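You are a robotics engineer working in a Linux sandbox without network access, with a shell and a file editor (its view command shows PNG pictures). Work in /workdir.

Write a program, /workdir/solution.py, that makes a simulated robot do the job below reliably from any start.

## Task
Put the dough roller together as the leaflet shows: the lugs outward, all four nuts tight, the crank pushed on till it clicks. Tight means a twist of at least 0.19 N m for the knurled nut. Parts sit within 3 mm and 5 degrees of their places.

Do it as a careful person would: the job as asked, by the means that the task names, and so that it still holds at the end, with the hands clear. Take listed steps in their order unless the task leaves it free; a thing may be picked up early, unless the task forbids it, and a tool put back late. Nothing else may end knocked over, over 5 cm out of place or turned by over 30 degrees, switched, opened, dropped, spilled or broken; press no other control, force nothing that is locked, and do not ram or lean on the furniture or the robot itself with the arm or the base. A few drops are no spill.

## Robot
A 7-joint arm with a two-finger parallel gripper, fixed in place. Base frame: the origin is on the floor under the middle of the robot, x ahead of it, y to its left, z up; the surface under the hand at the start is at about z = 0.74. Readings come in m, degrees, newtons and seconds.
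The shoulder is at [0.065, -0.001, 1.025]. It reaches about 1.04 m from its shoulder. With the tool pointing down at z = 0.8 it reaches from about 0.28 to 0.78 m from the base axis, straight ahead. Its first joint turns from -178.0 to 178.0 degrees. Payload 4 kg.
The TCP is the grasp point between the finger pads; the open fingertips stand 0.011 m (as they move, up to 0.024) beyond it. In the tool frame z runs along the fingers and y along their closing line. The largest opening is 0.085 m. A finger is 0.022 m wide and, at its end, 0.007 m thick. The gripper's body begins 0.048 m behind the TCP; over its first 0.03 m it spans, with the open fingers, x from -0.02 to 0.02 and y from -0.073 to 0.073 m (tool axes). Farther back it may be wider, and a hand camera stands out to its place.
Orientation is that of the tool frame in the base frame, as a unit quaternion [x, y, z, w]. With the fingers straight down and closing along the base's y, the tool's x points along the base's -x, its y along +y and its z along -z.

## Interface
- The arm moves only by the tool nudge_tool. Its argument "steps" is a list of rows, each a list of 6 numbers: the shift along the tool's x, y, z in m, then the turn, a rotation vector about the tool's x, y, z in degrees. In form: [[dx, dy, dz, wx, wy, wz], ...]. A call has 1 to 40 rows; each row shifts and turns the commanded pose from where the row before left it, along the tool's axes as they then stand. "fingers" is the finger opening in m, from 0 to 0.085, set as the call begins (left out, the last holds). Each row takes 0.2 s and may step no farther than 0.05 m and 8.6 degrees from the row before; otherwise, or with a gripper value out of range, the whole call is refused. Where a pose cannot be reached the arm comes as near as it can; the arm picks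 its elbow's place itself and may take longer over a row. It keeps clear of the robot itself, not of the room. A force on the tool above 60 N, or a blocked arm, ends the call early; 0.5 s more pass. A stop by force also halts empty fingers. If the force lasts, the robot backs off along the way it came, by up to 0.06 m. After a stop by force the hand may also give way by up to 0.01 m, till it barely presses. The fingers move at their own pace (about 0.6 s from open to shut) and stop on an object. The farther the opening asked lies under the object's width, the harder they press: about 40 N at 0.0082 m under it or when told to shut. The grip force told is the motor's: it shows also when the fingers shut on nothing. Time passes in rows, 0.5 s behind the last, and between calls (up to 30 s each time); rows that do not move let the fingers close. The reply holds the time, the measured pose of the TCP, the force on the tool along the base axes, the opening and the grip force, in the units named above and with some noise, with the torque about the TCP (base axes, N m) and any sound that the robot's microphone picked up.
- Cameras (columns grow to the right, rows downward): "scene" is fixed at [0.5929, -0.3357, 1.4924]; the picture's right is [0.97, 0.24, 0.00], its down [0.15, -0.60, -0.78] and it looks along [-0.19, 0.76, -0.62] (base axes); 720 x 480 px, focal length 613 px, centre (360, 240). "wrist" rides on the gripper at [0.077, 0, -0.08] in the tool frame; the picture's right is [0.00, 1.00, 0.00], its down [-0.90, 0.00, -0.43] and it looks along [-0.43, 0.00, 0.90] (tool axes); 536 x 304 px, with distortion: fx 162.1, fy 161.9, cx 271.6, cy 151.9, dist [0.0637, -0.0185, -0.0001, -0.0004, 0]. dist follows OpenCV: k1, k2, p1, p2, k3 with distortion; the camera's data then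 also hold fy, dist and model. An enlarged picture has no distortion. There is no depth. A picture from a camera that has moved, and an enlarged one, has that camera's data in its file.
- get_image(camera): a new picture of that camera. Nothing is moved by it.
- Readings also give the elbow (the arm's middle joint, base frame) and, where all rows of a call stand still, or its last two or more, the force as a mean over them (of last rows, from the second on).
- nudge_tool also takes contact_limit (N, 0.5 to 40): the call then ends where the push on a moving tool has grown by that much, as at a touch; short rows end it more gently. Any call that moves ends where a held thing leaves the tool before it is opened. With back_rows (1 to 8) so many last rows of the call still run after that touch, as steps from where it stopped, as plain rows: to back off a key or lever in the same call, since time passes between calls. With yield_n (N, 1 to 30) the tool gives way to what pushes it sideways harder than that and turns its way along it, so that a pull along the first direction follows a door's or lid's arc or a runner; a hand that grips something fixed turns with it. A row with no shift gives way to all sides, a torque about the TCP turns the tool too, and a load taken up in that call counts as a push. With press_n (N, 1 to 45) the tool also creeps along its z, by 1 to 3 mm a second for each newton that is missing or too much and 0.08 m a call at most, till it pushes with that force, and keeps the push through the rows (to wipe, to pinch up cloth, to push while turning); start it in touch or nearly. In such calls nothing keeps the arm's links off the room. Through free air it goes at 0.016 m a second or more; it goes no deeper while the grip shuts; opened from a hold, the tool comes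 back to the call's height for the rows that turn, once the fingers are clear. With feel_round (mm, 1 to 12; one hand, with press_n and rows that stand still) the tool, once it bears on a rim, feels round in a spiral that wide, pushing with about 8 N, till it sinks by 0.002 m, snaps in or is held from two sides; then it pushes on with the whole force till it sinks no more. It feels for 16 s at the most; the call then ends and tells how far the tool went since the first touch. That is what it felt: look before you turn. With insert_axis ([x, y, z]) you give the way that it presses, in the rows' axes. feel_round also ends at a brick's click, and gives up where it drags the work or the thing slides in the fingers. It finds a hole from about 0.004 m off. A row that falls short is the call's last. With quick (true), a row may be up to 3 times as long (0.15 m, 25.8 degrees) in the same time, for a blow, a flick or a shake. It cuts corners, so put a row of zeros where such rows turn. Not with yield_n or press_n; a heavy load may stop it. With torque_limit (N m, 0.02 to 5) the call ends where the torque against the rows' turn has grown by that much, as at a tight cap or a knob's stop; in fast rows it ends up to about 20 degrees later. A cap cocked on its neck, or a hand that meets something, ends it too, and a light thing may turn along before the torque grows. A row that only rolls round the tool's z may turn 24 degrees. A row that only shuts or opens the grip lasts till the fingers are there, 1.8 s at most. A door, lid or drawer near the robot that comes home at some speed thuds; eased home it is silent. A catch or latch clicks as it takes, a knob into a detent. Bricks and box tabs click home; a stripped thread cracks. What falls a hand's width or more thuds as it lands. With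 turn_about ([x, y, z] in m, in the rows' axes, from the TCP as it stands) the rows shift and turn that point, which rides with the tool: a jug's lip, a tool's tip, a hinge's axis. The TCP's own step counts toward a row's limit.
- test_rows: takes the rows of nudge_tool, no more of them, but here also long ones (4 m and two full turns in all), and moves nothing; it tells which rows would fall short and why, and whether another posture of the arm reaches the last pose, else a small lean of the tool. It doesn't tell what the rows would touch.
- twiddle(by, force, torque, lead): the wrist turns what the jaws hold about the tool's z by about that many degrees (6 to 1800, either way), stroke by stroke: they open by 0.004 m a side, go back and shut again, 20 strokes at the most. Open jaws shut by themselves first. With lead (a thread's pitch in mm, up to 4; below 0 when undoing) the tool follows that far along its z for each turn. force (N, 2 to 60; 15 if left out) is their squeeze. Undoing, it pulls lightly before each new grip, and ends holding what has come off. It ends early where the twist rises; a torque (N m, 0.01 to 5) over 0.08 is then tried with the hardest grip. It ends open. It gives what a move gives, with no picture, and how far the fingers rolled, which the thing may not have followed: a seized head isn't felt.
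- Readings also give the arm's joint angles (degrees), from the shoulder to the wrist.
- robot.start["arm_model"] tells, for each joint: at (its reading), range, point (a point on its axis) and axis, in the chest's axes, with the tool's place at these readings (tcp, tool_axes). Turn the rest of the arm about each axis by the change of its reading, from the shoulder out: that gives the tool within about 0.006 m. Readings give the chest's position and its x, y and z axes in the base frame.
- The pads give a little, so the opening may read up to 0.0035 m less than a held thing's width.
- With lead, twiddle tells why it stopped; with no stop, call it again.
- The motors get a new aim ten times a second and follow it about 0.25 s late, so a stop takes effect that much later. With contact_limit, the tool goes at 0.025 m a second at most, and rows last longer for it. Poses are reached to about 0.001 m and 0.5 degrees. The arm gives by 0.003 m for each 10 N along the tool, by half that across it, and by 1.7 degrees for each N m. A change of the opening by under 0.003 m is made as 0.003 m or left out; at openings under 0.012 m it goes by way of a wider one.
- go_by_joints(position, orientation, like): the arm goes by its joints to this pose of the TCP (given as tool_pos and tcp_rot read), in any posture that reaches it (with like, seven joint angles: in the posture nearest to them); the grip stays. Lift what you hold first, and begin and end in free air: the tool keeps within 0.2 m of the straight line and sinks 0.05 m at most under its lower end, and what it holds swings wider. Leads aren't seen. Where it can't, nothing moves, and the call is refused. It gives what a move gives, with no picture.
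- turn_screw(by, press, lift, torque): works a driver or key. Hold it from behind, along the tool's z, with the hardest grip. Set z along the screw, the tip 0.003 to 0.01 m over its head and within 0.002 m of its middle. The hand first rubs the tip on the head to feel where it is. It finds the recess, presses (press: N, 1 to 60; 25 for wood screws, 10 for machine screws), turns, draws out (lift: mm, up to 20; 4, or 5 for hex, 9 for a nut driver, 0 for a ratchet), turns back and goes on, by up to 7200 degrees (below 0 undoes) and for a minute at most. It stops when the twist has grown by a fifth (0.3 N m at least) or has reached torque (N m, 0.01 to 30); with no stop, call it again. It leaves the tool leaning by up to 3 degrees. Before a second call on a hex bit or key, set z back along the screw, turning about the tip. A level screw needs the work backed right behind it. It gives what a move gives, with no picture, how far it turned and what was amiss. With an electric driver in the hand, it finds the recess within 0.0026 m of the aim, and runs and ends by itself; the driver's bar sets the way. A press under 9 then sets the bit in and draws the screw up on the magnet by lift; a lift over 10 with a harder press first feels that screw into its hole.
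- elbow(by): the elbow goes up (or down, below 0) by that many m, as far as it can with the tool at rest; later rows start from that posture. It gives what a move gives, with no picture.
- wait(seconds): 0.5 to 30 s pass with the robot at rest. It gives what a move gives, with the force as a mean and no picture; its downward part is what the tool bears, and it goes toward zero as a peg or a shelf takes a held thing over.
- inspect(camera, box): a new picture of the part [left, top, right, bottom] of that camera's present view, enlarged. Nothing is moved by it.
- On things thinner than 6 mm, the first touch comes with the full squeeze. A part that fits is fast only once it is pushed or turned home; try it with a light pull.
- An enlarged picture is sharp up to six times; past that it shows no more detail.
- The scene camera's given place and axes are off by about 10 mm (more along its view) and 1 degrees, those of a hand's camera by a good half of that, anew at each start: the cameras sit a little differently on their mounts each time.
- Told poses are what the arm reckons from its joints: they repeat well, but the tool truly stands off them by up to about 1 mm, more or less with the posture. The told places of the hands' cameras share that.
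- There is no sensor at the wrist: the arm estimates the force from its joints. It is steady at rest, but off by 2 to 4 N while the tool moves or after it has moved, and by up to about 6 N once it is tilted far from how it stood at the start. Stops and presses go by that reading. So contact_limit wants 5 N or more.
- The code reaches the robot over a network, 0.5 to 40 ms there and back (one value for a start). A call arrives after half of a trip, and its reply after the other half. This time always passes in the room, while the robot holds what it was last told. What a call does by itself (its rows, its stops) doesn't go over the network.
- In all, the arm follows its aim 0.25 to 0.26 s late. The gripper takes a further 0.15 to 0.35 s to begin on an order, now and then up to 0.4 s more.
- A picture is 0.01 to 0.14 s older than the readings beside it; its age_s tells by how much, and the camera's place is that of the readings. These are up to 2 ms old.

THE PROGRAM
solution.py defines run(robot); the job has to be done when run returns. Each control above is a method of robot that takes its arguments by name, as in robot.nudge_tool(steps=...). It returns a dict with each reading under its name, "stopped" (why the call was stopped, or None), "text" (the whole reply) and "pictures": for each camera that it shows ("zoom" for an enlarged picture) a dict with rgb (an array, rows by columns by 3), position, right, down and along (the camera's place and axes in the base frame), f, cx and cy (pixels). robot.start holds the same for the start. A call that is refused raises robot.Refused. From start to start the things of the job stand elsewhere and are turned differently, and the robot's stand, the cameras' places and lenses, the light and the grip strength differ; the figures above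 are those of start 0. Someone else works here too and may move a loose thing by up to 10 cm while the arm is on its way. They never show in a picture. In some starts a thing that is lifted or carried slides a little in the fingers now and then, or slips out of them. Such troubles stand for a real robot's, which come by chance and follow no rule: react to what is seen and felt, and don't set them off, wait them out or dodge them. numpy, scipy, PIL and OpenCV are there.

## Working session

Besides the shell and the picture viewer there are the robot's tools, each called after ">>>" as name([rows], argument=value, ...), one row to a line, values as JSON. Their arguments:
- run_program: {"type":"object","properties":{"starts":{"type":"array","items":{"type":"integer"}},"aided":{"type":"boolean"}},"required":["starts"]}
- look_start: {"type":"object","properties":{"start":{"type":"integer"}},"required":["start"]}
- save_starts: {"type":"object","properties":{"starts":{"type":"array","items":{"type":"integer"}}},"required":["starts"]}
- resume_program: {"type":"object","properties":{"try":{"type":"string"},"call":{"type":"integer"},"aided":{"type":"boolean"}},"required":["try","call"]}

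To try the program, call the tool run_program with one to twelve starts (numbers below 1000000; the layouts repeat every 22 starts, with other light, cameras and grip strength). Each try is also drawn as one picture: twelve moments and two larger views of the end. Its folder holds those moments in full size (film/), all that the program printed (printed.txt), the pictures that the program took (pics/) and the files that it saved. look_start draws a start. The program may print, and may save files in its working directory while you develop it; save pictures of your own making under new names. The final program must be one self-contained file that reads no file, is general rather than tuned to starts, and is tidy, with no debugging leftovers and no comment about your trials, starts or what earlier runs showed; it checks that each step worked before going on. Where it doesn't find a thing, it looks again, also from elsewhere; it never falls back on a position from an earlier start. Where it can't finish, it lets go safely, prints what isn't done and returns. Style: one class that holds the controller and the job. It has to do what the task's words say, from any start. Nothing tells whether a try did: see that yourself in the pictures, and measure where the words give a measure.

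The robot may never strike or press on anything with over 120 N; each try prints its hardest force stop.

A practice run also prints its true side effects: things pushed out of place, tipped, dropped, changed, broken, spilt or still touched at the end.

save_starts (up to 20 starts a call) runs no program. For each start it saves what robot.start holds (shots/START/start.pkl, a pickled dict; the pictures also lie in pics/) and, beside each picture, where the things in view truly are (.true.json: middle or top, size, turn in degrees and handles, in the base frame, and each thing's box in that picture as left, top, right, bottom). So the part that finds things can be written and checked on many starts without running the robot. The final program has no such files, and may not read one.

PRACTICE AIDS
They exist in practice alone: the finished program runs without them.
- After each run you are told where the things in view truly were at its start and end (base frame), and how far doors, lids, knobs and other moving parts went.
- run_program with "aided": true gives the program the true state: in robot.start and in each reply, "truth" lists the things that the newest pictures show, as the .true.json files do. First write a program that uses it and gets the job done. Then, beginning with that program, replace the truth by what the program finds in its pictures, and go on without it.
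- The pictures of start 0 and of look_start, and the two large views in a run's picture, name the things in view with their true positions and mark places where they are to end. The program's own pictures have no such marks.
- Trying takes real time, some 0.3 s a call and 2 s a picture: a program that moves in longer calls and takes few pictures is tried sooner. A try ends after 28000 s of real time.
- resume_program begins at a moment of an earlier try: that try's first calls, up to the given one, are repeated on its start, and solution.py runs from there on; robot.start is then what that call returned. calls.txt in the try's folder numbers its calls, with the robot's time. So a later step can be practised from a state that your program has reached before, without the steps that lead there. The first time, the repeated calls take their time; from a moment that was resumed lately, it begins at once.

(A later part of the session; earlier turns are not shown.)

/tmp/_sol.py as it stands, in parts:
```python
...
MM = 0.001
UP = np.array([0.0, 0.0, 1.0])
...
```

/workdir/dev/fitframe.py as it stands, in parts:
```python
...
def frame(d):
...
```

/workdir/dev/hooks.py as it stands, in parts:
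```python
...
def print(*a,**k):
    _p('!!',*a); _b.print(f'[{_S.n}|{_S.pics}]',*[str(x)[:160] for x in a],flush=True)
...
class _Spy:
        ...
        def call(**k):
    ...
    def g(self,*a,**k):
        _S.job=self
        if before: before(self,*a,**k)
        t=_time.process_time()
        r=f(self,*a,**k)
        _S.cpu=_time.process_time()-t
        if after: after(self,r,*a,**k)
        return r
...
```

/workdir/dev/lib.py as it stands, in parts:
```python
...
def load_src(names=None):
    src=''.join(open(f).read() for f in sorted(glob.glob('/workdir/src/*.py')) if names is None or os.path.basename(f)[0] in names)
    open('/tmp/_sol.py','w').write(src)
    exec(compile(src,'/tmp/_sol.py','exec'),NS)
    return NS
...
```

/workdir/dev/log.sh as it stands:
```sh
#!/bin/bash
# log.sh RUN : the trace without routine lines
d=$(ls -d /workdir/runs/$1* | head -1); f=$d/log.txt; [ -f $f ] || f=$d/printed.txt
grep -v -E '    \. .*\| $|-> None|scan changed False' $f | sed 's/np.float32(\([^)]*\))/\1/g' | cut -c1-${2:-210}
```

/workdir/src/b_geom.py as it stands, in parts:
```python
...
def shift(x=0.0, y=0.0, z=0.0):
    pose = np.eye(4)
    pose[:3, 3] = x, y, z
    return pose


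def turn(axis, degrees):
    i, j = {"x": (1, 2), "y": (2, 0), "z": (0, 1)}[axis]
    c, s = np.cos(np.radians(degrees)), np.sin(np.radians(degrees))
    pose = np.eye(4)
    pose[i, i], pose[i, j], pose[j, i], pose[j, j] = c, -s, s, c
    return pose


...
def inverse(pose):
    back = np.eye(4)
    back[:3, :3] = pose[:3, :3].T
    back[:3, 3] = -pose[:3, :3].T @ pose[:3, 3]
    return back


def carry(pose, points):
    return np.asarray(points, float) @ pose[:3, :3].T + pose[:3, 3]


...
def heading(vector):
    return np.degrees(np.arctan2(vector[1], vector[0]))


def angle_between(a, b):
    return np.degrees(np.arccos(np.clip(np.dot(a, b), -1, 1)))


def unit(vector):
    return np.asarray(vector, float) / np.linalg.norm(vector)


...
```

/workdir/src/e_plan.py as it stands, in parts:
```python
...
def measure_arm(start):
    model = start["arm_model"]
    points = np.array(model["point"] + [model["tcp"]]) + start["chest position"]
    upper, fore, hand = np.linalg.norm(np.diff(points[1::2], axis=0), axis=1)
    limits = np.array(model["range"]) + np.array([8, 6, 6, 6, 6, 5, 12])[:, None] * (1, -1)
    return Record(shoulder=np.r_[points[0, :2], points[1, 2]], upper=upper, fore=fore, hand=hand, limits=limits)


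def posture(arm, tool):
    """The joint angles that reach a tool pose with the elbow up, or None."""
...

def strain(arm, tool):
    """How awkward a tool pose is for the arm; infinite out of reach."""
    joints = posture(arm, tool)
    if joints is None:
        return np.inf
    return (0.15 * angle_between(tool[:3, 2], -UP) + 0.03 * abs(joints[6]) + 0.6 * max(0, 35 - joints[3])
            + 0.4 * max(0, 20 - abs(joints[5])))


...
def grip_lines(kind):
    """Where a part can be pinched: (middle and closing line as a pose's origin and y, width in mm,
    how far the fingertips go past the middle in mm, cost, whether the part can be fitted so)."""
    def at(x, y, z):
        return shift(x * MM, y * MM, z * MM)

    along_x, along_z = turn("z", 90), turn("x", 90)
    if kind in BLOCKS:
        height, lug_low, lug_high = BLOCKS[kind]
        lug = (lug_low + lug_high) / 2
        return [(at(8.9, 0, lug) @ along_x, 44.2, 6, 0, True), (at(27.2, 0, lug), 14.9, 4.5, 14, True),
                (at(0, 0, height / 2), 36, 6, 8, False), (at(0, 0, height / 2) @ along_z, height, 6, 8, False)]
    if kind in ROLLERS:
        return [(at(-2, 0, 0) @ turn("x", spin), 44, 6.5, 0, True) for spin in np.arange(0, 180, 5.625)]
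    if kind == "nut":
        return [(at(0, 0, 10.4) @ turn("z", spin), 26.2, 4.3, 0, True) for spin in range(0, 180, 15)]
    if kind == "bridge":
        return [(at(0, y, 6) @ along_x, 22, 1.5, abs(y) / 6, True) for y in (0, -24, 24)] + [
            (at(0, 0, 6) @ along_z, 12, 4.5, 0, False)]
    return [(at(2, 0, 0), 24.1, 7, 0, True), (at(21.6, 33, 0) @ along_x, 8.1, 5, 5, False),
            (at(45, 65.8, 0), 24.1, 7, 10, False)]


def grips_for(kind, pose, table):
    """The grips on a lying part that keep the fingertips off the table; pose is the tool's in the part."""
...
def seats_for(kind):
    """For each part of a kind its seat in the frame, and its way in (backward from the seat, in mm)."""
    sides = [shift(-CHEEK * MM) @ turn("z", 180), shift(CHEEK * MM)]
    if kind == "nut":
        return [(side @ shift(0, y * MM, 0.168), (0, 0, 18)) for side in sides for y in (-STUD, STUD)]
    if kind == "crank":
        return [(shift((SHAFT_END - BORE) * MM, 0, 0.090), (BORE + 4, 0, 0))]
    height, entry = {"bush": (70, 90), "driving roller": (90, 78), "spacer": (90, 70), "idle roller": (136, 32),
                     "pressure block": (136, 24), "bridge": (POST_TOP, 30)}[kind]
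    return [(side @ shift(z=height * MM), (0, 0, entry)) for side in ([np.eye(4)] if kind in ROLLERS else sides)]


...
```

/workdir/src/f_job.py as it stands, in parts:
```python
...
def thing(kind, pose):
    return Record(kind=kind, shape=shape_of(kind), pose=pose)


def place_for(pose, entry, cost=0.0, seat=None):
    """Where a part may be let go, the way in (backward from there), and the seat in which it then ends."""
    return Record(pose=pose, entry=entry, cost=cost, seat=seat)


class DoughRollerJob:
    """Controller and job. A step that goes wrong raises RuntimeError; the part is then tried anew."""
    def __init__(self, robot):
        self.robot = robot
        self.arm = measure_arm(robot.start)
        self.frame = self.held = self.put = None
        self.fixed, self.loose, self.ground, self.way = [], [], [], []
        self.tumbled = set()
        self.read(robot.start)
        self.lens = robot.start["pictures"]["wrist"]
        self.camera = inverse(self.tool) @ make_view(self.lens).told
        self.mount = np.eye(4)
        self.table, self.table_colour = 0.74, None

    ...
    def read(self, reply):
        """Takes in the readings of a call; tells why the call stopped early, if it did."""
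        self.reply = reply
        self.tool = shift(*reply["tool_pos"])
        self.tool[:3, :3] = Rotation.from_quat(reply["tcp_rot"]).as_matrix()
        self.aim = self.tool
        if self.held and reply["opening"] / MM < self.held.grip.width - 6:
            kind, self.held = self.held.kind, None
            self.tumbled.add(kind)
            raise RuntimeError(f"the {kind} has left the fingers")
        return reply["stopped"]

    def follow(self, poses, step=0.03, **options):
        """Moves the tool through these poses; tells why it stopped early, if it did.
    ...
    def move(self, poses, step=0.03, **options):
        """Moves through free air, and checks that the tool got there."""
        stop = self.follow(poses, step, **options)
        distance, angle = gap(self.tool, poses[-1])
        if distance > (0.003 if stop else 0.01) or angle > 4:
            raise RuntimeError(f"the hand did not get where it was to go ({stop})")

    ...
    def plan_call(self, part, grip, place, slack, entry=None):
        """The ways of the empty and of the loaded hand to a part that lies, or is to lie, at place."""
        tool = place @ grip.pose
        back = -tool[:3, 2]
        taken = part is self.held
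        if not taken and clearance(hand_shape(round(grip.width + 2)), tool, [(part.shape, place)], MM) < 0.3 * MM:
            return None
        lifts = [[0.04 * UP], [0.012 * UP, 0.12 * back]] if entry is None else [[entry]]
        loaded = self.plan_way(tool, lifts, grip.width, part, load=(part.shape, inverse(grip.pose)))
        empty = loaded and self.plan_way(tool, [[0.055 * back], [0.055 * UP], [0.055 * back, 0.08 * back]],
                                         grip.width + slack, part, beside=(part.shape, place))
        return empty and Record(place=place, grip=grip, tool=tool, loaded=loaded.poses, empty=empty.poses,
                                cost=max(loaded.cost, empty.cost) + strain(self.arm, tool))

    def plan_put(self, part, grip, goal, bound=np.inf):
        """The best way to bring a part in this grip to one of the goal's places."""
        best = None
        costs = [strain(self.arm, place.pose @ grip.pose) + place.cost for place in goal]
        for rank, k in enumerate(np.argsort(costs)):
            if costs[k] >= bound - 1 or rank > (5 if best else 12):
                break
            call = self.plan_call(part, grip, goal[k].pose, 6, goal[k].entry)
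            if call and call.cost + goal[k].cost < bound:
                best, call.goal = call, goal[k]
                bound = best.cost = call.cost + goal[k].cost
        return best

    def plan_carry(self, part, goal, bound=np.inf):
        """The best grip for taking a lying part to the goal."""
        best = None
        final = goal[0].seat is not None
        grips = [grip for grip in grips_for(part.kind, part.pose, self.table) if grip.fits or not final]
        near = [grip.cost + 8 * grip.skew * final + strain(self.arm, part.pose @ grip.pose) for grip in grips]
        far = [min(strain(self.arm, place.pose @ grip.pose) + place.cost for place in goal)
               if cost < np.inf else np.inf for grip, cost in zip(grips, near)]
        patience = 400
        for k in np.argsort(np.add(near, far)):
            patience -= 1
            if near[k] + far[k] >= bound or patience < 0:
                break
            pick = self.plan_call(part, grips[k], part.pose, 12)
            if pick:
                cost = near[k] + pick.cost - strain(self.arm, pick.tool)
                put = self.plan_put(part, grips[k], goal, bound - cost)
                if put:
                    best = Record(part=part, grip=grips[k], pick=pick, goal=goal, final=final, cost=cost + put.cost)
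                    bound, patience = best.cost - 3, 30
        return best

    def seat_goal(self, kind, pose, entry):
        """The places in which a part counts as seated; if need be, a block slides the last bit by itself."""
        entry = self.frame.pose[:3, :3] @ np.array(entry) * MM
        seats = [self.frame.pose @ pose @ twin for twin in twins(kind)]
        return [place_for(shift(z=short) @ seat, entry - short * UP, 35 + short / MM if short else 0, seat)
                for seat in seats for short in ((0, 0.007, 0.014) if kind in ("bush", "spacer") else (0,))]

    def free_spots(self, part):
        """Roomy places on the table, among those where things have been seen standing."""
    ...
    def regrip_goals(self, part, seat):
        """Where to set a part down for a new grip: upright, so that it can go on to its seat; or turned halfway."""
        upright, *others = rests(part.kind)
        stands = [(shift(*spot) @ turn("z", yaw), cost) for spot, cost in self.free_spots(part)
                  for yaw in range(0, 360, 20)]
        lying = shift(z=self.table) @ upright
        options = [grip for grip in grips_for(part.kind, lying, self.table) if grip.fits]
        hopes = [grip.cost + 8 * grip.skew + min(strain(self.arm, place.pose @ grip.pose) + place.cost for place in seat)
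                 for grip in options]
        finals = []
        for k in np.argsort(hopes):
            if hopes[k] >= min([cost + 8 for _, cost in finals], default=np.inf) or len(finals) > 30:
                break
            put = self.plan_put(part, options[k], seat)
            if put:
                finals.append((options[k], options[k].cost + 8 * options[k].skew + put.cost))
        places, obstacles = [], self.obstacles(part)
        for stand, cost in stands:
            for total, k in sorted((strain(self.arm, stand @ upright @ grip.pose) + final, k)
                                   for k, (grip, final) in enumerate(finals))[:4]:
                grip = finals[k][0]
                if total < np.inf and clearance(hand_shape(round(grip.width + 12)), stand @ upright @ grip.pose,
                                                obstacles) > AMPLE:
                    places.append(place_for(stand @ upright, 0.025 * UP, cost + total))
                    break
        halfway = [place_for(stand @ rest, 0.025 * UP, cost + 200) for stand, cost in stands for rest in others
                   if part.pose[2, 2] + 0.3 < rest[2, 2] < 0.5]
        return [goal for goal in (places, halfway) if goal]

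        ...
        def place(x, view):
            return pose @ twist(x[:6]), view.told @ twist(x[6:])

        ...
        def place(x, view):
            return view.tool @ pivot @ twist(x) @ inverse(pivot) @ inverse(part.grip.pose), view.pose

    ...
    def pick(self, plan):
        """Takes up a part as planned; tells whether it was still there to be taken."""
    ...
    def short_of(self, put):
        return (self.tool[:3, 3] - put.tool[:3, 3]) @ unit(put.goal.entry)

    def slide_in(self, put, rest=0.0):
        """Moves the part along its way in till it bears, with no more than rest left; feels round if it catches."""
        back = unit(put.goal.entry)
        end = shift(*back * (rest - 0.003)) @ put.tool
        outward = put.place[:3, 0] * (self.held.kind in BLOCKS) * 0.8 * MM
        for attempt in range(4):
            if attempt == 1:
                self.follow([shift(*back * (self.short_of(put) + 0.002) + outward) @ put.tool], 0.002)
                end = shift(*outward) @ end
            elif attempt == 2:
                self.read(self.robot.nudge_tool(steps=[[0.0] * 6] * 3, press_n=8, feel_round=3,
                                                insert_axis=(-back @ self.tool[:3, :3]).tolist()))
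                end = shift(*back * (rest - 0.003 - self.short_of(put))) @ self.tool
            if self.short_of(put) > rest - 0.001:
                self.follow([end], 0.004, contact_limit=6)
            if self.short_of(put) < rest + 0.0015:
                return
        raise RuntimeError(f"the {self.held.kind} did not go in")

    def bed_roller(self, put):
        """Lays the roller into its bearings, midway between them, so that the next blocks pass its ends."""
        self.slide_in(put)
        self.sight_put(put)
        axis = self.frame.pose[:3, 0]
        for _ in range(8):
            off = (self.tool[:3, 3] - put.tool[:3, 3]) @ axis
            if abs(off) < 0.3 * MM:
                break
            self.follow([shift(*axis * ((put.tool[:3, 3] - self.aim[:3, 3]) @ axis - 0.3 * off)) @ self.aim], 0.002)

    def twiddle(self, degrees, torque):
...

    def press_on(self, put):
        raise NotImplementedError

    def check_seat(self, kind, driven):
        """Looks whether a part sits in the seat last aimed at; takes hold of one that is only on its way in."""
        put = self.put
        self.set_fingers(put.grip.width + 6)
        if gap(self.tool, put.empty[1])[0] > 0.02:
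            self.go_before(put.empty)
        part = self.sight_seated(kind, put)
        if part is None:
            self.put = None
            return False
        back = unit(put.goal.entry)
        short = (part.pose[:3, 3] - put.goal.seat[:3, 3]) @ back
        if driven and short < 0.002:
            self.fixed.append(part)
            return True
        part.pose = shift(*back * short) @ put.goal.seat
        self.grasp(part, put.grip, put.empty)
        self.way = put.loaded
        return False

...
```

```bash
cd /workdir && dev/log.sh 013_start5 200 | grep -E "choose|calibrated|cradle" ; ls runs/013_start5/film; cat > dev/replan.py <<'E'
"""replan.py RUN [pic]: a job object in the state of a run's picture"""
import sys,pickle,time; sys.path.insert(0,'/workdir/dev')
from lib import *
globals().update(load_src())
class Fake: pass
def job_at(run,n=None):
    d=glob.glob(f'/workdir/runs/{run}*')[0]; S=pickle.load(open(d+'/states.pkl','rb')); st=S[n or max(S)]
    s=int(d.split('start')[-1]); r=Fake(); r.start=pickle.load(open(f'/workdir/shots/{s%22 if s%22<20 else 0}/start.pkl','rb'))
    job=DoughRollerJob(r); job.fixed=[thing(*e) for e in st['fixed']]; job.loose=[thing(*e) for e in st['loose']]
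    job.frame=job.fixed[0]; job.table=st['table']; job.ground=list(carry(job.frame.pose,job.frame.shape.vertices)[:,:2])
    seen={}
    for q in S.values():
        for k,p in q['loose']: seen[tuple(np.round(p[:2,3],2))]=p[:2,3]
    job.ground+=list(seen.values())
    return job
def describe(job,tool):
    j=posture(job.arm,tool); z=job.frame.pose[:3,:3].T@-tool[:3,2]
    return f"lean {angle_between(tool[:3,2],-UP):.0f}->{heading(z):.0f} "+(f"j4 {j[3]:.0f} j7 {j[6]:.0f}" if j is not None else 'OUT')
def inframe(job,pose):
    r=inverse(job.frame.pose)@pose
    return f'{np.round(r[:3,3]*1000).tolist()} yaw {heading(r[:3,0]):.0f} tilt {angle_between(r[:3,2],UP):.0f}'
E
cat > /tmp/t.py <<'E'
exec(open('/workdir/dev/replan.py').read())
job=job_at('013_start5')
for t in job.fixed+job.loose: print(t.kind,inframe(job,t.pose),np.round(np.hypot(*(t.pose[:2,3]-job.arm.shoulder[:2])),2))
kind='pressure block'
for pose,entry in seats_for(kind):
    seat=job.seat_goal(kind,pose,entry)
    for part in job.loose:
        if part.kind!=kind: continue
        gs=grips_for(kind,part.pose,job.table)
        print('part',inframe(job,part.pose),len(gs))
        picks=[g for g in gs if job.plan_call(part,g,part.pose,12)]
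        puts=[g for g in gs if g.fits and job.plan_put(part,g,seat)]
        print(' picks',[(g.width,describe(job,part.pose@g.pose)) for g in picks][:8],len(picks))
        print(' puts',[(g.width,describe(job,seat[0].pose@g.pose)) for g in puts][:8],len(puts))
        print(' regrip',[len(g) for g in job.regrip_goals(part,seat)],len(job.free_spots(part)))
E
python3 /tmp/t.py
```

```text
[ 29|  8] calibrated 6 views share 0.78 frame [0.5896, 0.0501, 0.7393] -90.0 x [-3.2, -7.6, -0.1, -1.4, 0.4, -9.2, -4.9, 4.3, -4.0, -9.9, 5.2, 7.8]
[ 37| 12] cradle [-331.0, 41.9, 0.2] yaw -21.8 tilt 0.1
[ 39| 14] cradle [-331.0, 41.7, 0.3] yaw -21.8 tilt 0.1
[ 68| 34] choose bush seat w15 cost 31 at [-35.2, -165.5, -0.2] yaw -87.1 tilt 0.1 lean 10>-87 j4 135 j7 -57 2.6s
[ 93| 39] choose bush seat w15 cost 36 at [182.4, -53.8, -0.0] yaw 86.6 tilt 0.1 lean 10>87 j4 77 j7 9 1.0s
[117| 44] choose driving roller seat w44 cost 19 at [-347.5, 0.8, 33.7] yaw -21.8 tilt 0.1 lean 0>-104 j4 50 j7 -149 3.5s
[152| 51] choose spacer seat w15 cost 24 at [260.0, -100.0, -0.0] yaw -64.9 tilt 0.1 lean 10>-65 j4 109 j7 76 2.5s
[175| 56] choose spacer seat w44 cost 19 at [305.8, 127.5, 0.6] yaw 91.8 tilt 0.1 lean 5>-177 j4 33 j7 109 0.7s
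[198| 61] choose idle roller seat w44 cost 7 at [-314.2, 84.5, 34.1] yaw -21.8 tilt 0.1 lean 6>-112 j4 36 j7 34 0.4s
[229| 67] choose pressure block None 8.1s
00_0s.png
01_15s.png
02_51s.png
03_68s.png
04_94s.png
05_117s.png
06_154s.png
07_190s.png
08_238s.png
09_288s.png
10_360s.png
11_406s.png
frame [0.0, 0.0, 0.0] yaw 0 tilt 0 0.53
leaflet [-289.0, 202.0, -0.0] yaw -2 tilt 0 0.81
cradle [-331.0, 42.0, 0.0] yaw -22 tilt 0 0.69
bush [-98.0, 0.0, 69.0] yaw 180 tilt 0 0.55
bush [97.0, 0.0, 70.0] yaw 0 tilt 0 0.53
driving roller [1.0, 0.0, 89.0] yaw 0 tilt 45 0.53
spacer [-97.0, 0.0, 91.0] yaw 180 tilt 0 0.55
spacer [97.0, 0.0, 90.0] yaw 0 tilt 0 0.53
nut [-349.0, -115.0, -0.0] yaw 90 tilt 0 0.58
nut [-278.0, -182.0, -0.0] yaw 91 tilt 0 0.48
crank [84.0, 169.0, 12.0] yaw -24 tilt 0 0.7
pressure block [197.0, 80.0, 0.0] yaw -54 tilt 0 0.63
nut [124.0, -116.0, -0.0] yaw 89 tilt 0 0.42
nut [300.0, 51.0, 0.0] yaw 89 tilt 0 0.63
bridge [-401.0, -184.0, -0.0] yaw -49 tilt 0 0.57
bridge [-157.0, 9.0, 0.0] yaw -24 tilt 0 0.58
pressure block [49.0, -123.0, -0.0] yaw -120 tilt 0 0.41
part [197.0, 80.0, 0.0] yaw -54 tilt 0 144
 picks [(44.2, 'lean 5->35 j4 58 j7 143'), (44.2, 'lean 10->35 j4 50 j7 145'), (44.2, 'lean 15->35 j4 41 j7 146'), (44.2, 'lean 20->35 j4 30 j7 147'), (44.2, 'lean 0->-104 j4 65 j7 -40'), (44.2, 'lean 5->-144 j4 71 j7 -45'), (44.2, 'lean 10->-144 j4 76 j7 -51'), (44.2, 'lean 15->-144 j4 81 j7 -59')] 78
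 puts [(44.2, 'lean 20->90 j4 44 j7 -14'), (44.2, 'lean 15->90 j4 53 j7 -14'), (44.2, 'lean 10->90 j4 61 j7 -14'), (44.2, 'lean 5->90 j4 69 j7 -15'), (44.2, 'lean 0->91 j4 76 j7 -16'), (44.2, 'lean 5->-90 j4 82 j7 -18'), (44.2, 'lean 10->-90 j4 88 j7 -21'), (44.2, 'lean 15->-90 j4 94 j7 -24')] 56
 regrip [88] 5
part [49.0, -123.0, -0.0] yaw -120 tilt 0 144
 picks [(44.2, 'lean 25->151 j4 99 j7 29'), (44.2, 'lean 20->151 j4 103 j7 32'), (44.2, 'lean 15->151 j4 106 j7 36'), (44.2, 'lean 10->151 j4 109 j7 42'), (44.2, 'lean 5->151 j4 113 j7 49'), (44.2, 'lean 0->-104 j4 115 j7 60'), (44.2, 'lean 5->-30 j4 118 j7 74'), (44.2, 'lean 10->-30 j4 120 j7 92')] 57
 puts [(44.2, 'lean 20->90 j4 44 j7 -14'), (44.2, 'lean 15->90 j4 53 j7 -14'), (44.2, 'lean 10->90 j4 61 j7 -14'), (44.2, 'lean 5->90 j4 69 j7 -15'), (44.2, 'lean 0->91 j4 76 j7 -16'), (44.2, 'lean 5->-90 j4 82 j7 -18'), (44.2, 'lean 10->-90 j4 88 j7 -21'), (44.2, 'lean 15->-90 j4 94 j7 -24')] 56
 regrip [88] 5
part [197.0, 80.0, 0.0] yaw -54 tilt 0 144
 picks [(44.2, 'lean 5->35 j4 58 j7 143'), (44.2, 'lean 10->35 j4 50 j7 145'), (44.2, 'lean 15->35 j4 41 j7 146'), (44.2, 'lean 20->35 j4 30 j7 147'), (44.2, 'lean 0->-104 j4 65 j7 -40'), (44.2, 'lean 5->-144 j4 71 j7 -45'), (44.2, 'lean 10->-144 j4 76 j7 -51'), (44.2, 'lean 15->-144 j4 81 j7 -59')] 78
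 puts [(44.2, 'lean 40->-90 j4 126 j7 154'), (44.2, 'lean 0->180 j4 80 j7 6'), (44.2, 'lean 5->-90 j4 87 j7 7'), (44.2, 'lean 10->-90 j4 93 j7 8'), (44.2, 'lean 15->-90 j4 99 j7 9'), (44.2, 'lean 20->-90 j4 105 j7 12'), (44.2, 'lean 25->-90 j4 111 j7 17'), (44.2, 'lean 30->-90 j4 116 j7 29')] 47
 regrip [86] 5
part [49.0, -123.0, -0.0] yaw -120 tilt 0 144
 picks [(44.2, 'lean 25->151 j4 99 j7 29'), (44.2, 'lean 20->151 j4 103 j7 32'), (44.2, 'lean 15->151 j4 106 j7 36'), (44.2, 'lean 10->151 j4 109 j7 42'), (44.2, 'lean 5->151 j4 113 j7 49'), (44.2, 'lean 0->-104 j4 115 j7 60'), (44.2, 'lean 5->-30 j4 118 j7 74'), (44.2, 'lean 10->-30 j4 120 j7 92')] 57
 puts [(44.2, 'lean 40->-90 j4 126 j7 154'), (44.2, 'lean 0->180 j4 80 j7 6'), (44.2, 'lean 5->-90 j4 87 j7 7'), (44.2, 'lean 10->-90 j4 93 j7 8'), (44.2, 'lean 15->-90 j4 99 j7 9'), (44.2, 'lean 20->-90 j4 105 j7 12'), (44.2, 'lean 25->-90 j4 111 j7 17'), (44.2, 'lean 30->-90 j4 116 j7 29')] 47
 regrip [88] 5
```

```bash
cd /workdir && grep -h "sight_seated" runs/013_*/printed.txt | sed 's/np.float32(\([^)]*\))/\1/g' | sed -E 's/.*sight_seated ([a-z ]+) \[[^]]*\] (.*)/\1 \2/' | sort | cut -c1-110
```

```text
bridge ([-0.03, -0.1, 0.99], 0.93, 'err [-0.1, 0.1, 0.9] yaw 90.1 vs 90.0 tilt 0')
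bridge ([-0.08, 0.12, -0.11], 0.96, 'err [-0.5, 0.1, -0.3] yaw 134.7 vs 135.0 tilt 0')
bridge ([-0.31, 0.68, 0.37], 0.96, 'err [-0.7, -0.1, -0.3] yaw -44.9 vs -45.0 tilt 0')
bridge ([-0.39, 0.05, -0.24], 0.95, 'err [-0.2, 0.5, -0.4] yaw 89.7 vs -90.0 tilt 0')
bridge ([-0.6, 0.8, 0.98], 0.95, 'err [-0.7, -0.0, 1.6] yaw 45.1 vs 45.0 tilt 0')
bridge ([-0.64, -0.11, -0.39], 0.98, 'err [-0.9, -0.6, -0.9] yaw 134.9 vs 135.0 tilt 0')
bridge ([-0.68, 0.35, -0.19], 0.98, 'err [-0.0, -0.1, -0.3] yaw -44.9 vs 135.0 tilt 0')
bridge ([0.14, 0.47, -0.08], 0.97, 'err [-0.6, 0.2, 0.5] yaw 45.2 vs -135.0 tilt 0')
bridge ([0.25, 0.19, 0.96], 0.96, 'err [0.6, -0.6, 1.2] yaw 134.8 vs -45.0 tilt 0')
bridge ([0.57, -0.54, -0.12], 0.98, 'err [0.9, -0.5, 0.1] yaw -45.1 vs -45.0 tilt 0')
bush ([-0.42, -0.12, 0.14], 0.79, 'err [-0.5, -0.4, 0.0] yaw 134.9 vs 135.0 tilt 0')
bush ([-0.44, -0.23, -1.7], 0.88, 'err [-1.2, 0.4, -2.1] yaw 135.5 vs 136.0 tilt 0')
bush ([-0.49, -0.14, -0.2], 0.81, 'err [-0.4, 0.5, -0.3] yaw 90.0 vs 90.0 tilt 0')
bush ([-0.56, 0.42, -0.73], 0.81, 'err [0.2, 0.5, -1.4] yaw 89.7 vs 90.0 tilt 0')
bush ([-0.73, -0.36, -1.35], 0.8, 'err [0.9, -0.3, -1.1] yaw 134.6 vs 135.0 tilt 0')
bush ([0.11, 0.04, 0.24], 0.8, 'err [-0.6, -0.1, -0.4] yaw -44.6 vs -44.0 tilt 0')
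bush ([0.19, 0.18, -0.58], 0.81, 'err [-0.6, 0.6, -0.1] yaw 45.0 vs 45.0 tilt 0')
bush ([0.22, 0.17, -0.08], 0.8, 'err [-0.9, 0.4, 0.5] yaw -134.5 vs -134.0 tilt 0')
bush ([0.22, 0.46, -0.26], 0.81, 'err [0.1, -0.8, -0.1] yaw -45.0 vs -45.0 tilt 0')
bush ([0.32, 0.37, 0.05], 0.87, 'err [0.1, -0.3, -0.1] yaw -45.0 vs -45.0 tilt 0')
bush ([0.33, 0.4, 0.03], 0.83, 'err [0.1, -0.1, -0.7] yaw -90.0 vs -90.0 tilt 0')
bush ([0.62, -0.47, -0.55], 0.86, 'err [-0.5, -0.4, -0.7] yaw -90.0 vs -90.0 tilt 0')
bush None
driving roller ([-0.48, -0.14, -0.97], 0.61, 'err [-0.3, 0.8, 0.6] yaw -134.7 vs -45.0 tilt 90')
driving roller ([-0.57, -0.18, -0.74], 0.6, 'err [0.6, -0.5, 0.1] yaw -44.9 vs 45.0 tilt 90')
driving roller ([-1.08, -0.06, -0.54], 0.62, 'err [0.6, -1.4, 0.6] yaw -45.2 vs 45.0 tilt 90')
driving roller ([-1.16, -0.29, -0.4], 0.84, 'err [-1.3, -0.1, 0.1] yaw -44.6 vs 45.0 tilt 90')
driving roller ([0.23, 0.46, -0.67], 0.59, 'err [-0.7, -0.0, 0.3] yaw -90.0 vs 0.0 tilt 90')
driving roller ([1.32, 0.0, -1.01], 0.55, 'err [-0.2, 0.9, -0.7] yaw -89.8 vs 0.0 tilt 90')
idle roller ([-0.58, -0.05, 0.0], 0.86, 'err [-0.2, 0.8, 0.3] yaw -89.9 vs -180.0 tilt 90')
idle roller ([0.08, 0.21, -0.11], 0.87, 'err [-0.5, -0.2, 0.3] yaw -45.1 vs -135.0 tilt 90')
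idle roller ([0.14, -0.14, -0.01], 0.88, 'err [-0.3, 0.4, 0.9] yaw -45.3 vs -135.0 tilt 90')
idle roller ([0.27, 0.24, -0.39], 0.84, 'err [-0.2, 0.6, 1.2] yaw -135.0 vs 135.0 tilt 90')
idle roller ([0.42, 0.36, -1.37], 0.88, 'err [1.6, -1.7, -0.2] yaw -45.4 vs -135.0 tilt 90')
idle roller ([0.5, 0.21, -0.55], 0.86, 'err [0.1, 0.7, 0.3] yaw -90.1 vs 180.0 tilt 90')
nut ([-0.1, -0.09, -0.18], 0.84, 'err [-0.1, 0.2, -0.3] yaw -44.9 vs -156.0 tilt 0')
nut ([-0.14, -0.09, -0.01], 0.86, 'err [-0.4, -1.0, 0.2] yaw 14.7 vs -85.0 tilt 0')
nut ([-0.15, -0.15, -0.28], 0.82, 'err [-0.3, 0.4, 0.3] yaw 0.1 vs -153.0 tilt 0')
nut ([-0.17, -0.19, 0.58], 0.85, 'err [-0.4, 0.3, 1.1] yaw -29.9 vs 154.0 tilt 0')
nut ([-0.18, -0.12, 0.66], 0.87, 'err [-0.2, 0.7, 1.3] yaw 0.2 vs 155.0 tilt 0')
nut ([-0.18, -0.3, 0.22], 0.76, 'err [-0.7, 0.5, -0.4] yaw 15.1 vs 70.0 tilt 0')
nut ([-0.19, -0.01, -0.07], 0.83, 'err [0.0, 0.3, -0.2] yaw 90.1 vs -27.0 tilt 0')
nut ([-0.2, -0.02, -0.5], 0.84, 'err [-0.2, 0.3, -0.6] yaw 30.1 vs -160.0 tilt 0')
nut ([-0.2, -0.13, 0.1], 0.81, 'err [-0.3, 0.3, -0.0] yaw 45.1 vs 176.0 tilt 0')
nut ([-0.22, 0.07, 5.53], 0.66, 'err [-0.2, -1.0, 0.8] yaw 29.7 vs -151.0 tilt 0')
nut ([0.13, -0.03, -0.35], 0.78, 'err [0.0, 0.4, -0.5] yaw -15.0 vs 35.0 tilt 0')
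nut ([0.13, 0.09, -0.62], 0.8, 'err [0.1, -1.2, -0.4] yaw 29.7 vs 149.0 tilt 0')
nut ([0.13, 0.2, -0.64], 0.7, 'err [-0.0, -0.3, -0.7] yaw -15.0 vs 74.0 tilt 0')
nut ([0.14, -0.2, -0.69], 0.84, 'err [-0.1, 0.2, -0.9] yaw 0.0 vs 126.0 tilt 0')
nut ([0.15, -0.11, -0.1], 0.71, 'err [-0.3, 0.6, 0.5] yaw -44.9 vs 13.0 tilt 0')
nut ([0.19, 0.0, -0.42], 0.76, 'err [-0.7, -0.5, -0.9] yaw -14.9 vs -166.0 tilt 0')
nut ([0.21, -0.17, -0.55], 0.83, 'err [-0.8, -0.8, -1.0] yaw 30.1 vs -100.0 tilt 0')
nut ([0.23, -0.05, 0.08], 0.86, 'err [0.6, -0.5, 0.2] yaw -15.3 vs 69.0 tilt 0')
nut ([0.24, 0.12, -0.3], 0.89, 'err [1.5, -0.2, -0.1] yaw 29.7 vs 134.0 tilt 0')
nut ([0.26, -0.05, 0.04], 0.81, 'err [-0.1, -0.6, -0.1] yaw -15.0 vs 100.0 tilt 0')
nut ([0.26, -0.07, -0.72], 0.82, 'err [-0.3, 0.5, -1.4] yaw 0.1 vs -80.0 tilt 0')
pressure block ([-0.05, 0.23, 0.21], 0.76, 'err [-0.7, 0.6, 0.8] yaw -134.6 vs -135.0 tilt 0')
pressure block ([-0.06, -0.32, 0.32], 0.87, 'err [-0.9, 0.6, -0.4] yaw -45.0 vs -45.0 tilt 0')
pressure block ([-0.12, -0.1, 0.36], 0.9, 'err [0.4, -0.3, 0.5] yaw 134.2 vs 134.0 tilt 0')
pressure block ([-0.13, 0.19, 0.43], 0.9, 'err [-0.7, -0.4, -0.1] yaw 135.3 vs 135.0 tilt 0')
pressure block ([-0.22, -0.38, -0.03], 0.8, 'err [-0.4, 0.4, -0.2] yaw -89.9 vs -90.0 tilt 0')
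pressure block ([-0.22, 0.37, 0.11], 0.92, 'err [0.0, -0.1, -0.0] yaw 135.0 vs 135.0 tilt 0')
pressure block ([-0.41, -0.32, 0.25], 0.86, 'err [0.2, -0.3, 0.1] yaw -44.9 vs -45.0 tilt 0')
pressure block ([0.05, -0.3, 0.27], 0.92, 'err [-0.6, -0.0, 0.1] yaw 90.4 vs 90.0 tilt 0')
pressure block ([0.35, -0.22, 0.21], 0.74, 'err [-0.3, -1.4, 0.4] yaw -45.4 vs -45.0 tilt 0')
pressure block ([0.5, 0.09, -0.01], 0.93, 'err [-0.8, 0.5, 0.5] yaw 45.2 vs 45.0 tilt 0')
spacer ([-0.08, 0.15, 0.56], 0.84, 'err [-0.0, 0.1, -0.1] yaw 90.0 vs 90.0 tilt 0')
spacer ([-0.18, -0.37, 0.26], 0.64, 'err [-1.1, 0.2, -0.2] yaw 135.1 vs 135.0 tilt 0')
spacer ([-0.2, -0.21, 0.15], 0.64, 'err [0.2, -0.9, 0.4] yaw -45.3 vs -45.0 tilt 0')
spacer ([-0.23, -0.15, 0.4], 0.65, 'err [0.4, -0.3, 0.2] yaw -45.4 vs -45.0 tilt 0')
spacer ([-0.23, -0.22, 0.59], 0.73, 'err [-0.5, 0.3, 0.5] yaw 90.3 vs 90.0 tilt 0')
spacer ([-0.3, -0.38, 0.34], 0.8, 'err [1.0, -0.5, 0.5] yaw 134.9 vs 135.0 tilt 0')
spacer ([-0.38, -0.15, 0.66], 0.7, 'err [-1.1, 0.1, 0.0] yaw -44.9 vs -45.0 tilt 0')
spacer ([-0.46, -0.05, 0.44], 0.83, 'err [-0.4, -0.3, 0.4] yaw 135.0 vs 135.0 tilt 0')
spacer ([0.12, -0.25, 0.95], 0.83, 'err [-0.7, 0.1, 1.4] yaw 45.0 vs 45.0 tilt 0')
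spacer ([0.14, 0.11, -0.21], 0.65, 'err [-0.1, 0.0, -1.0] yaw -90.0 vs -90.0 tilt 0')
spacer ([0.2, 0.05, -0.23], 0.69, 'err [-0.0, 0.6, 0.4] yaw -134.9 vs -135.0 tilt 0')
spacer ([0.46, 0.01, 0.38], 0.71, 'err [0.0, -0.2, 0.3] yaw -89.7 vs -90.0 tilt 0')
```

```bash
cd /workdir && cat > /tmp/t.py <<'E'
exec(open('/workdir/dev/replan.py').read())
F=pickle.load(open('dev/frames.pkl','rb'))
for s in range(20):
    r=Fake(); r.start=pickle.load(open(f'shots/{s}/start.pkl','rb')); arm=measure_arm(r.start)
    P=F[s].copy(); P=shift(*P[:2,3],.74)@turn('z',45*round(heading(P[:3,0])/45))
    out=[]
    for pose,entry in seats_for('nut'):
        p=(P@pose)[:3,3]+(0,0,0.028+0.018)
        w=p+arm.hand*UP-arm.shoulder
        out.append((round(np.hypot(*w[:2]),3),round(arm.upper+arm.fore-np.linalg.norm(w),3)))
    print(s,np.round(arm.shoulder,3),np.round(P[:2,3],3),round(heading(P[:3,0])),out)
print(arm)
E
python3 /tmp/t.py | sed 's/np.float64//g'
```

```text
0 [0.06  0.    1.025] [0.385 0.45 ] -45 [((0.606), (0.084)), ((0.551), (0.135)), ((0.519), (0.164)), ((0.577), (0.111))]
1 [0.06  0.    1.025] [0.349 0.417] -45 [((0.561), (0.126)), ((0.506), (0.175)), ((0.47), (0.208)), ((0.528), (0.156))]
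2 [ 0.06  -0.     1.025] [0.489 0.046] -90 [((0.48), (0.199)), ((0.425), (0.248)), ((0.403), (0.266)), ((0.461), (0.216))]
3 [ 0.06  -0.     1.025] [0.312 0.45 ] -45 [((0.577), (0.111)), ((0.524), (0.159)), ((0.47), (0.208)), ((0.527), (0.156))]
4 [0.06  0.    1.025] [0.349 0.421] -45 [((0.564), (0.123)), ((0.51), (0.172)), ((0.473), (0.205)), ((0.531), (0.153))]
5 [ 0.06  -0.     1.025] [0.589 0.052] -90 [((0.578), (0.11)), ((0.522), (0.161)), ((0.502), (0.179)), ((0.56), (0.126))]
6 [0.06  0.    1.025] [ 0.312 -0.456] -135 [((0.532), (0.152)), ((0.474), (0.205)), ((0.53), (0.154)), ((0.582), (0.106))]
7 [ 0.06  -0.     1.025] [ 0.488 -0.25 ] -90 [((0.482), (0.198)), ((0.427), (0.246)), ((0.529), (0.155)), ((0.574), (0.114))]
8 [0.06  0.    1.025] [0.448 0.311] -45 [((0.525), (0.159)), ((0.467), (0.211)), ((0.489), (0.191)), ((0.544), (0.141))]
9 [ 0.06  -0.     1.025] [0.44  0.303] -90 [((0.572), (0.115)), ((0.532), (0.152)), ((0.407), (0.263)), ((0.458), (0.219))]
10 [0.06  0.    1.025] [ 0.438 -0.4  ] -90 [((0.508), (0.174)), ((0.463), (0.215)), ((0.608), (0.082)), ((0.643), (0.049))]
11 [0.06  0.    1.025] [0.45  0.382] -45 [((0.582), (0.106)), ((0.525), (0.159)), ((0.527), (0.157)), ((0.584), (0.104))]
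12 [0.06  0.    1.025] [0.419 0.344] -45 [((0.533), (0.151)), ((0.476), (0.202)), ((0.481), (0.199)), ((0.537), (0.147))]
13 [ 0.06  -0.     1.025] [0.589 0.049] -90 [((0.577), (0.111)), ((0.521), (0.162)), ((0.503), (0.179)), ((0.56), (0.126))]
14 [0.06  0.    1.025] [0.53 0.3 ] -45 [((0.575), (0.113)), ((0.517), (0.166)), ((0.56), (0.127)), ((0.614), (0.077))]
15 [0.06  0.    1.025] [0.541 0.102] -90 [((0.547), (0.138)), ((0.494), (0.187)), ((0.452), (0.224)), ((0.51), (0.172))]
16 [ 0.06  -0.     1.025] [ 0.352 -0.489] -180 [((0.648), (0.045)), ((0.603), (0.087)), ((0.5), (0.181)), ((0.554), (0.132))]
17 [0.06  0.    1.025] [0.385 0.38 ] -45 [((0.545), (0.141)), ((0.489), (0.191)), ((0.473), (0.205)), ((0.531), (0.153))]
18 [ 0.06  -0.     1.025] [0.594 0.351] -90 [((0.719), (-0.022)), ((0.675), (0.02)), ((0.565), (0.122)), ((0.617), (0.073))]
19 [0.06  0.    1.025] [0.451 0.383] -45 [((0.583), (0.105)), ((0.526), (0.157)), ((0.528), (0.156)), ((0.585), (0.103))]
namespace(shoulder=array([6.0100e-02, 1.0000e-04, 1.0247e+00]), upper=(0.42078746416688806), fore=(0.3144225659840591), hand=(0.3095001615508465), limits=array([[-167.,  167.],
       [-120.,  120.],
       [-169.,  169.],
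       [   8.,  139.],
       [-169.,  169.],
       [-112.,  112.],
       [-163.,  163.]]))
```

```bash
cd /workdir && grep -h -o "heard: [a-z ,]*" runs/*/printed.txt | sort | uniq -c; python3 - <<'E'
import re
def sub(path, pairs):
    s=open(path).read()
    for a,b in pairs:
        assert s.count(a)==1,(s.count(a),a)
        s=s.replace(a,b)
    open(path,'w').write(s)
sub('src/e_plan.py',[
('''def strain(arm, tool):
    """How awkward a tool pose is for the arm; infinite out of reach."""''','''def strain(arm, tool, turning=False):
    """How awkward a tool pose is for the arm, where the wrist may have to turn a nut; infinite out of reach."""'''),
('''    return (0.15 * angle_between(tool[:3, 2], -UP) + 0.03 * abs(joints[6]) + 0.6 * max(0, 35 - joints[3])
            + 0.4 * max(0, 20 - abs(joints[5])))''','''    roll = 0.1 * abs(joints[6] - 80) if turning else 0.03 * abs(joints[6])
    return (0.15 * angle_between(tool[:3, 2], -UP) + roll + 0.6 * max(0, 35 - joints[3])
            + 0.4 * max(0, 20 - abs(joints[5])))'''),
('''    return [(at(2, 0, 0), 24.1, 7, 0, True), (at(21.6, 33, 0) @ along_x, 8.1, 5, 5, False),
            (at(45, 65.8, 0), 24.1, 7, 10, False)]''','''    return [(at(21.6, 29, 0) @ along_x, 8.1, 8, 0, True), (at(2, 0, 0), 24.1, 7, 30, True),
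            (at(45, 65.8, 0), 24.1, 7, 15, False)]'''),
('"pressure block": (136, 24)','"pressure block": (136, 27)'),
])
sub('src/f_job.py',[
('''def place_for(pose, entry, cost=0.0, seat=None):
    """Where a part may be let go, the way in (backward from there), and the seat in which it then ends."""
    return Record(pose=pose, entry=entry, cost=cost, seat=seat)''','''def place_for(pose, entry, cost=0.0, seat=None, turning=False):
    """Where a part may be let go, the way in (backward from there), and the seat in which it then ends."""
    return Record(pose=pose, entry=entry, cost=cost, seat=seat, turning=turning)'''),
('''        self.reply = reply
''','''        self.reply = reply
        for line in reply["text"].splitlines():
            if line.startswith("heard"):
                self.clicked = "pop" not in line and (self.clicked or "snap" in line or "click" in line)
'''),
('''        self.tumbled = set()
''','''        self.tumbled, self.clicked = set(), False
'''),
('''                                cost=max(loaded.cost, empty.cost) + strain(self.arm, tool))
''','''                                cost=max(loaded.cost, empty.cost))

    def effort(self, place, grip):
        return strain(self.arm, place.pose @ grip.pose, place.turning) + place.cost
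'''),
('costs = [strain(self.arm, place.pose @ grip.pose) + place.cost for place in goal]','costs = [self.effort(place, grip) for place in goal]'),
('''            if call and call.cost + goal[k].cost < bound:
                best, call.goal = call, goal[k]
                bound = best.cost = call.cost + goal[k].cost''','''            if call and call.cost + costs[k] < bound:
                best, call.goal = call, goal[k]
                bound = best.cost = call.cost + costs[k]'''),
('''        far = [min(strain(self.arm, place.pose @ grip.pose) + place.cost for place in goal)
               if cost < np.inf else np.inf for grip, cost in zip(grips, near)]''','''        far = [min(self.effort(place, grip) for place in goal) if cost < np.inf else np.inf
               for grip, cost in zip(grips, near)]'''),
('cost = near[k] + pick.cost - strain(self.arm, pick.tool)','cost = near[k] + pick.cost'),
('''        return [place_for(shift(z=short) @ seat, entry - short * UP, 35 + short / MM if short else 0, seat)
''','''        return [place_for(shift(z=short) @ seat, entry - short * UP, short and 35 + short / MM, seat, kind == "nut")
'''),
('''        hopes = [grip.cost + 8 * grip.skew + min(strain(self.arm, place.pose @ grip.pose) + place.cost for place in seat)
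                 for grip in options]''','''        hopes = [grip.cost + 8 * grip.skew + min(self.effort(place, grip) for place in seat) for grip in options]'''),
('''        axis = self.frame.pose[:3, 0]
        for _ in range(8):
            off = (self.tool[:3, 3] - put.tool[:3, 3]) @ axis
            if abs(off) < 0.3 * MM:
                break
            self.follow([shift(*axis * ((put.tool[:3, 3] - self.aim[:3, 3]) @ axis - 0.3 * off)) @ self.aim], 0.002)
''','''        axis = self.frame.pose[:3, 0]
        for _ in range(6):
            if abs((self.tool[:3, 3] - put.tool[:3, 3]) @ axis - 0.2 * MM) < 0.35 * MM:
                break
            bedded = shift(*axis * 0.2 * MM) @ put.tool
            self.move([shift(z=0.004) @ bedded, bedded], 0.002)
'''),
('''    def press_on(self, put):
        raise NotImplementedError
''','''    def push(self, way, force):
        """Moves slowly this way till the force has grown by so much; tells whether it did."""
        return bool(self.follow([shift(*way * (6 + force) * MM) @ self.tool], MM, contact_limit=force))

    def press_on(self, put):
        """Pushes the crank on till it clicks, tries it with a light pull and pushes it home again."""
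        back = unit(put.goal.entry)
        self.clicked = False
        self.slide_in(put, 0.004)
        for force in (6, 12, 20, 30):
            if not self.clicked:
                self.push(-back, force)
        fast = self.push(back, 6) and self.short_of(put) < 0.005
        self.push(-back, 8)
        if not (fast or self.clicked):
            raise RuntimeError("the crank did not click home")
'''),
('''        if driven and short < 0.002:
            self.fixed.append(part)''','''        if driven and short < 0.002:
            part.pose[:3, 3] = put.goal.seat[:3, 3]
            self.fixed.append(part)'''),
('''                end = shift(*outward) @ end
''','''                end = shift(*outward) @ end
'''),
])
E
python3 - <<'E'
s=open('/workdir/dev/t_plan.py').read()
print(s[:10])
E
(python3 dev/t_plan.py 0 1 2 3 4 5 6 7 8 9 > /tmp/p1.txt 2>&1 &  python3 dev/t_plan.py 10 11 12 13 14 15 16 17 18 19 > /tmp/p2.txt 2>&1; wait); grep -h -E "==|NO PLAN|crank|Error|STAGE" /tmp/p1.txt /tmp/p2.txt | cut -c1-150
```

```text
      2 heard: pop
      2 heard: pop 
      7 heard: snap
      2 heard: snap 
      1 heard: thud 
"""offline
Still running in the background as job /tmp/bash_jobs.1000/2f2cc0ac9f11 (pid 4040).
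```

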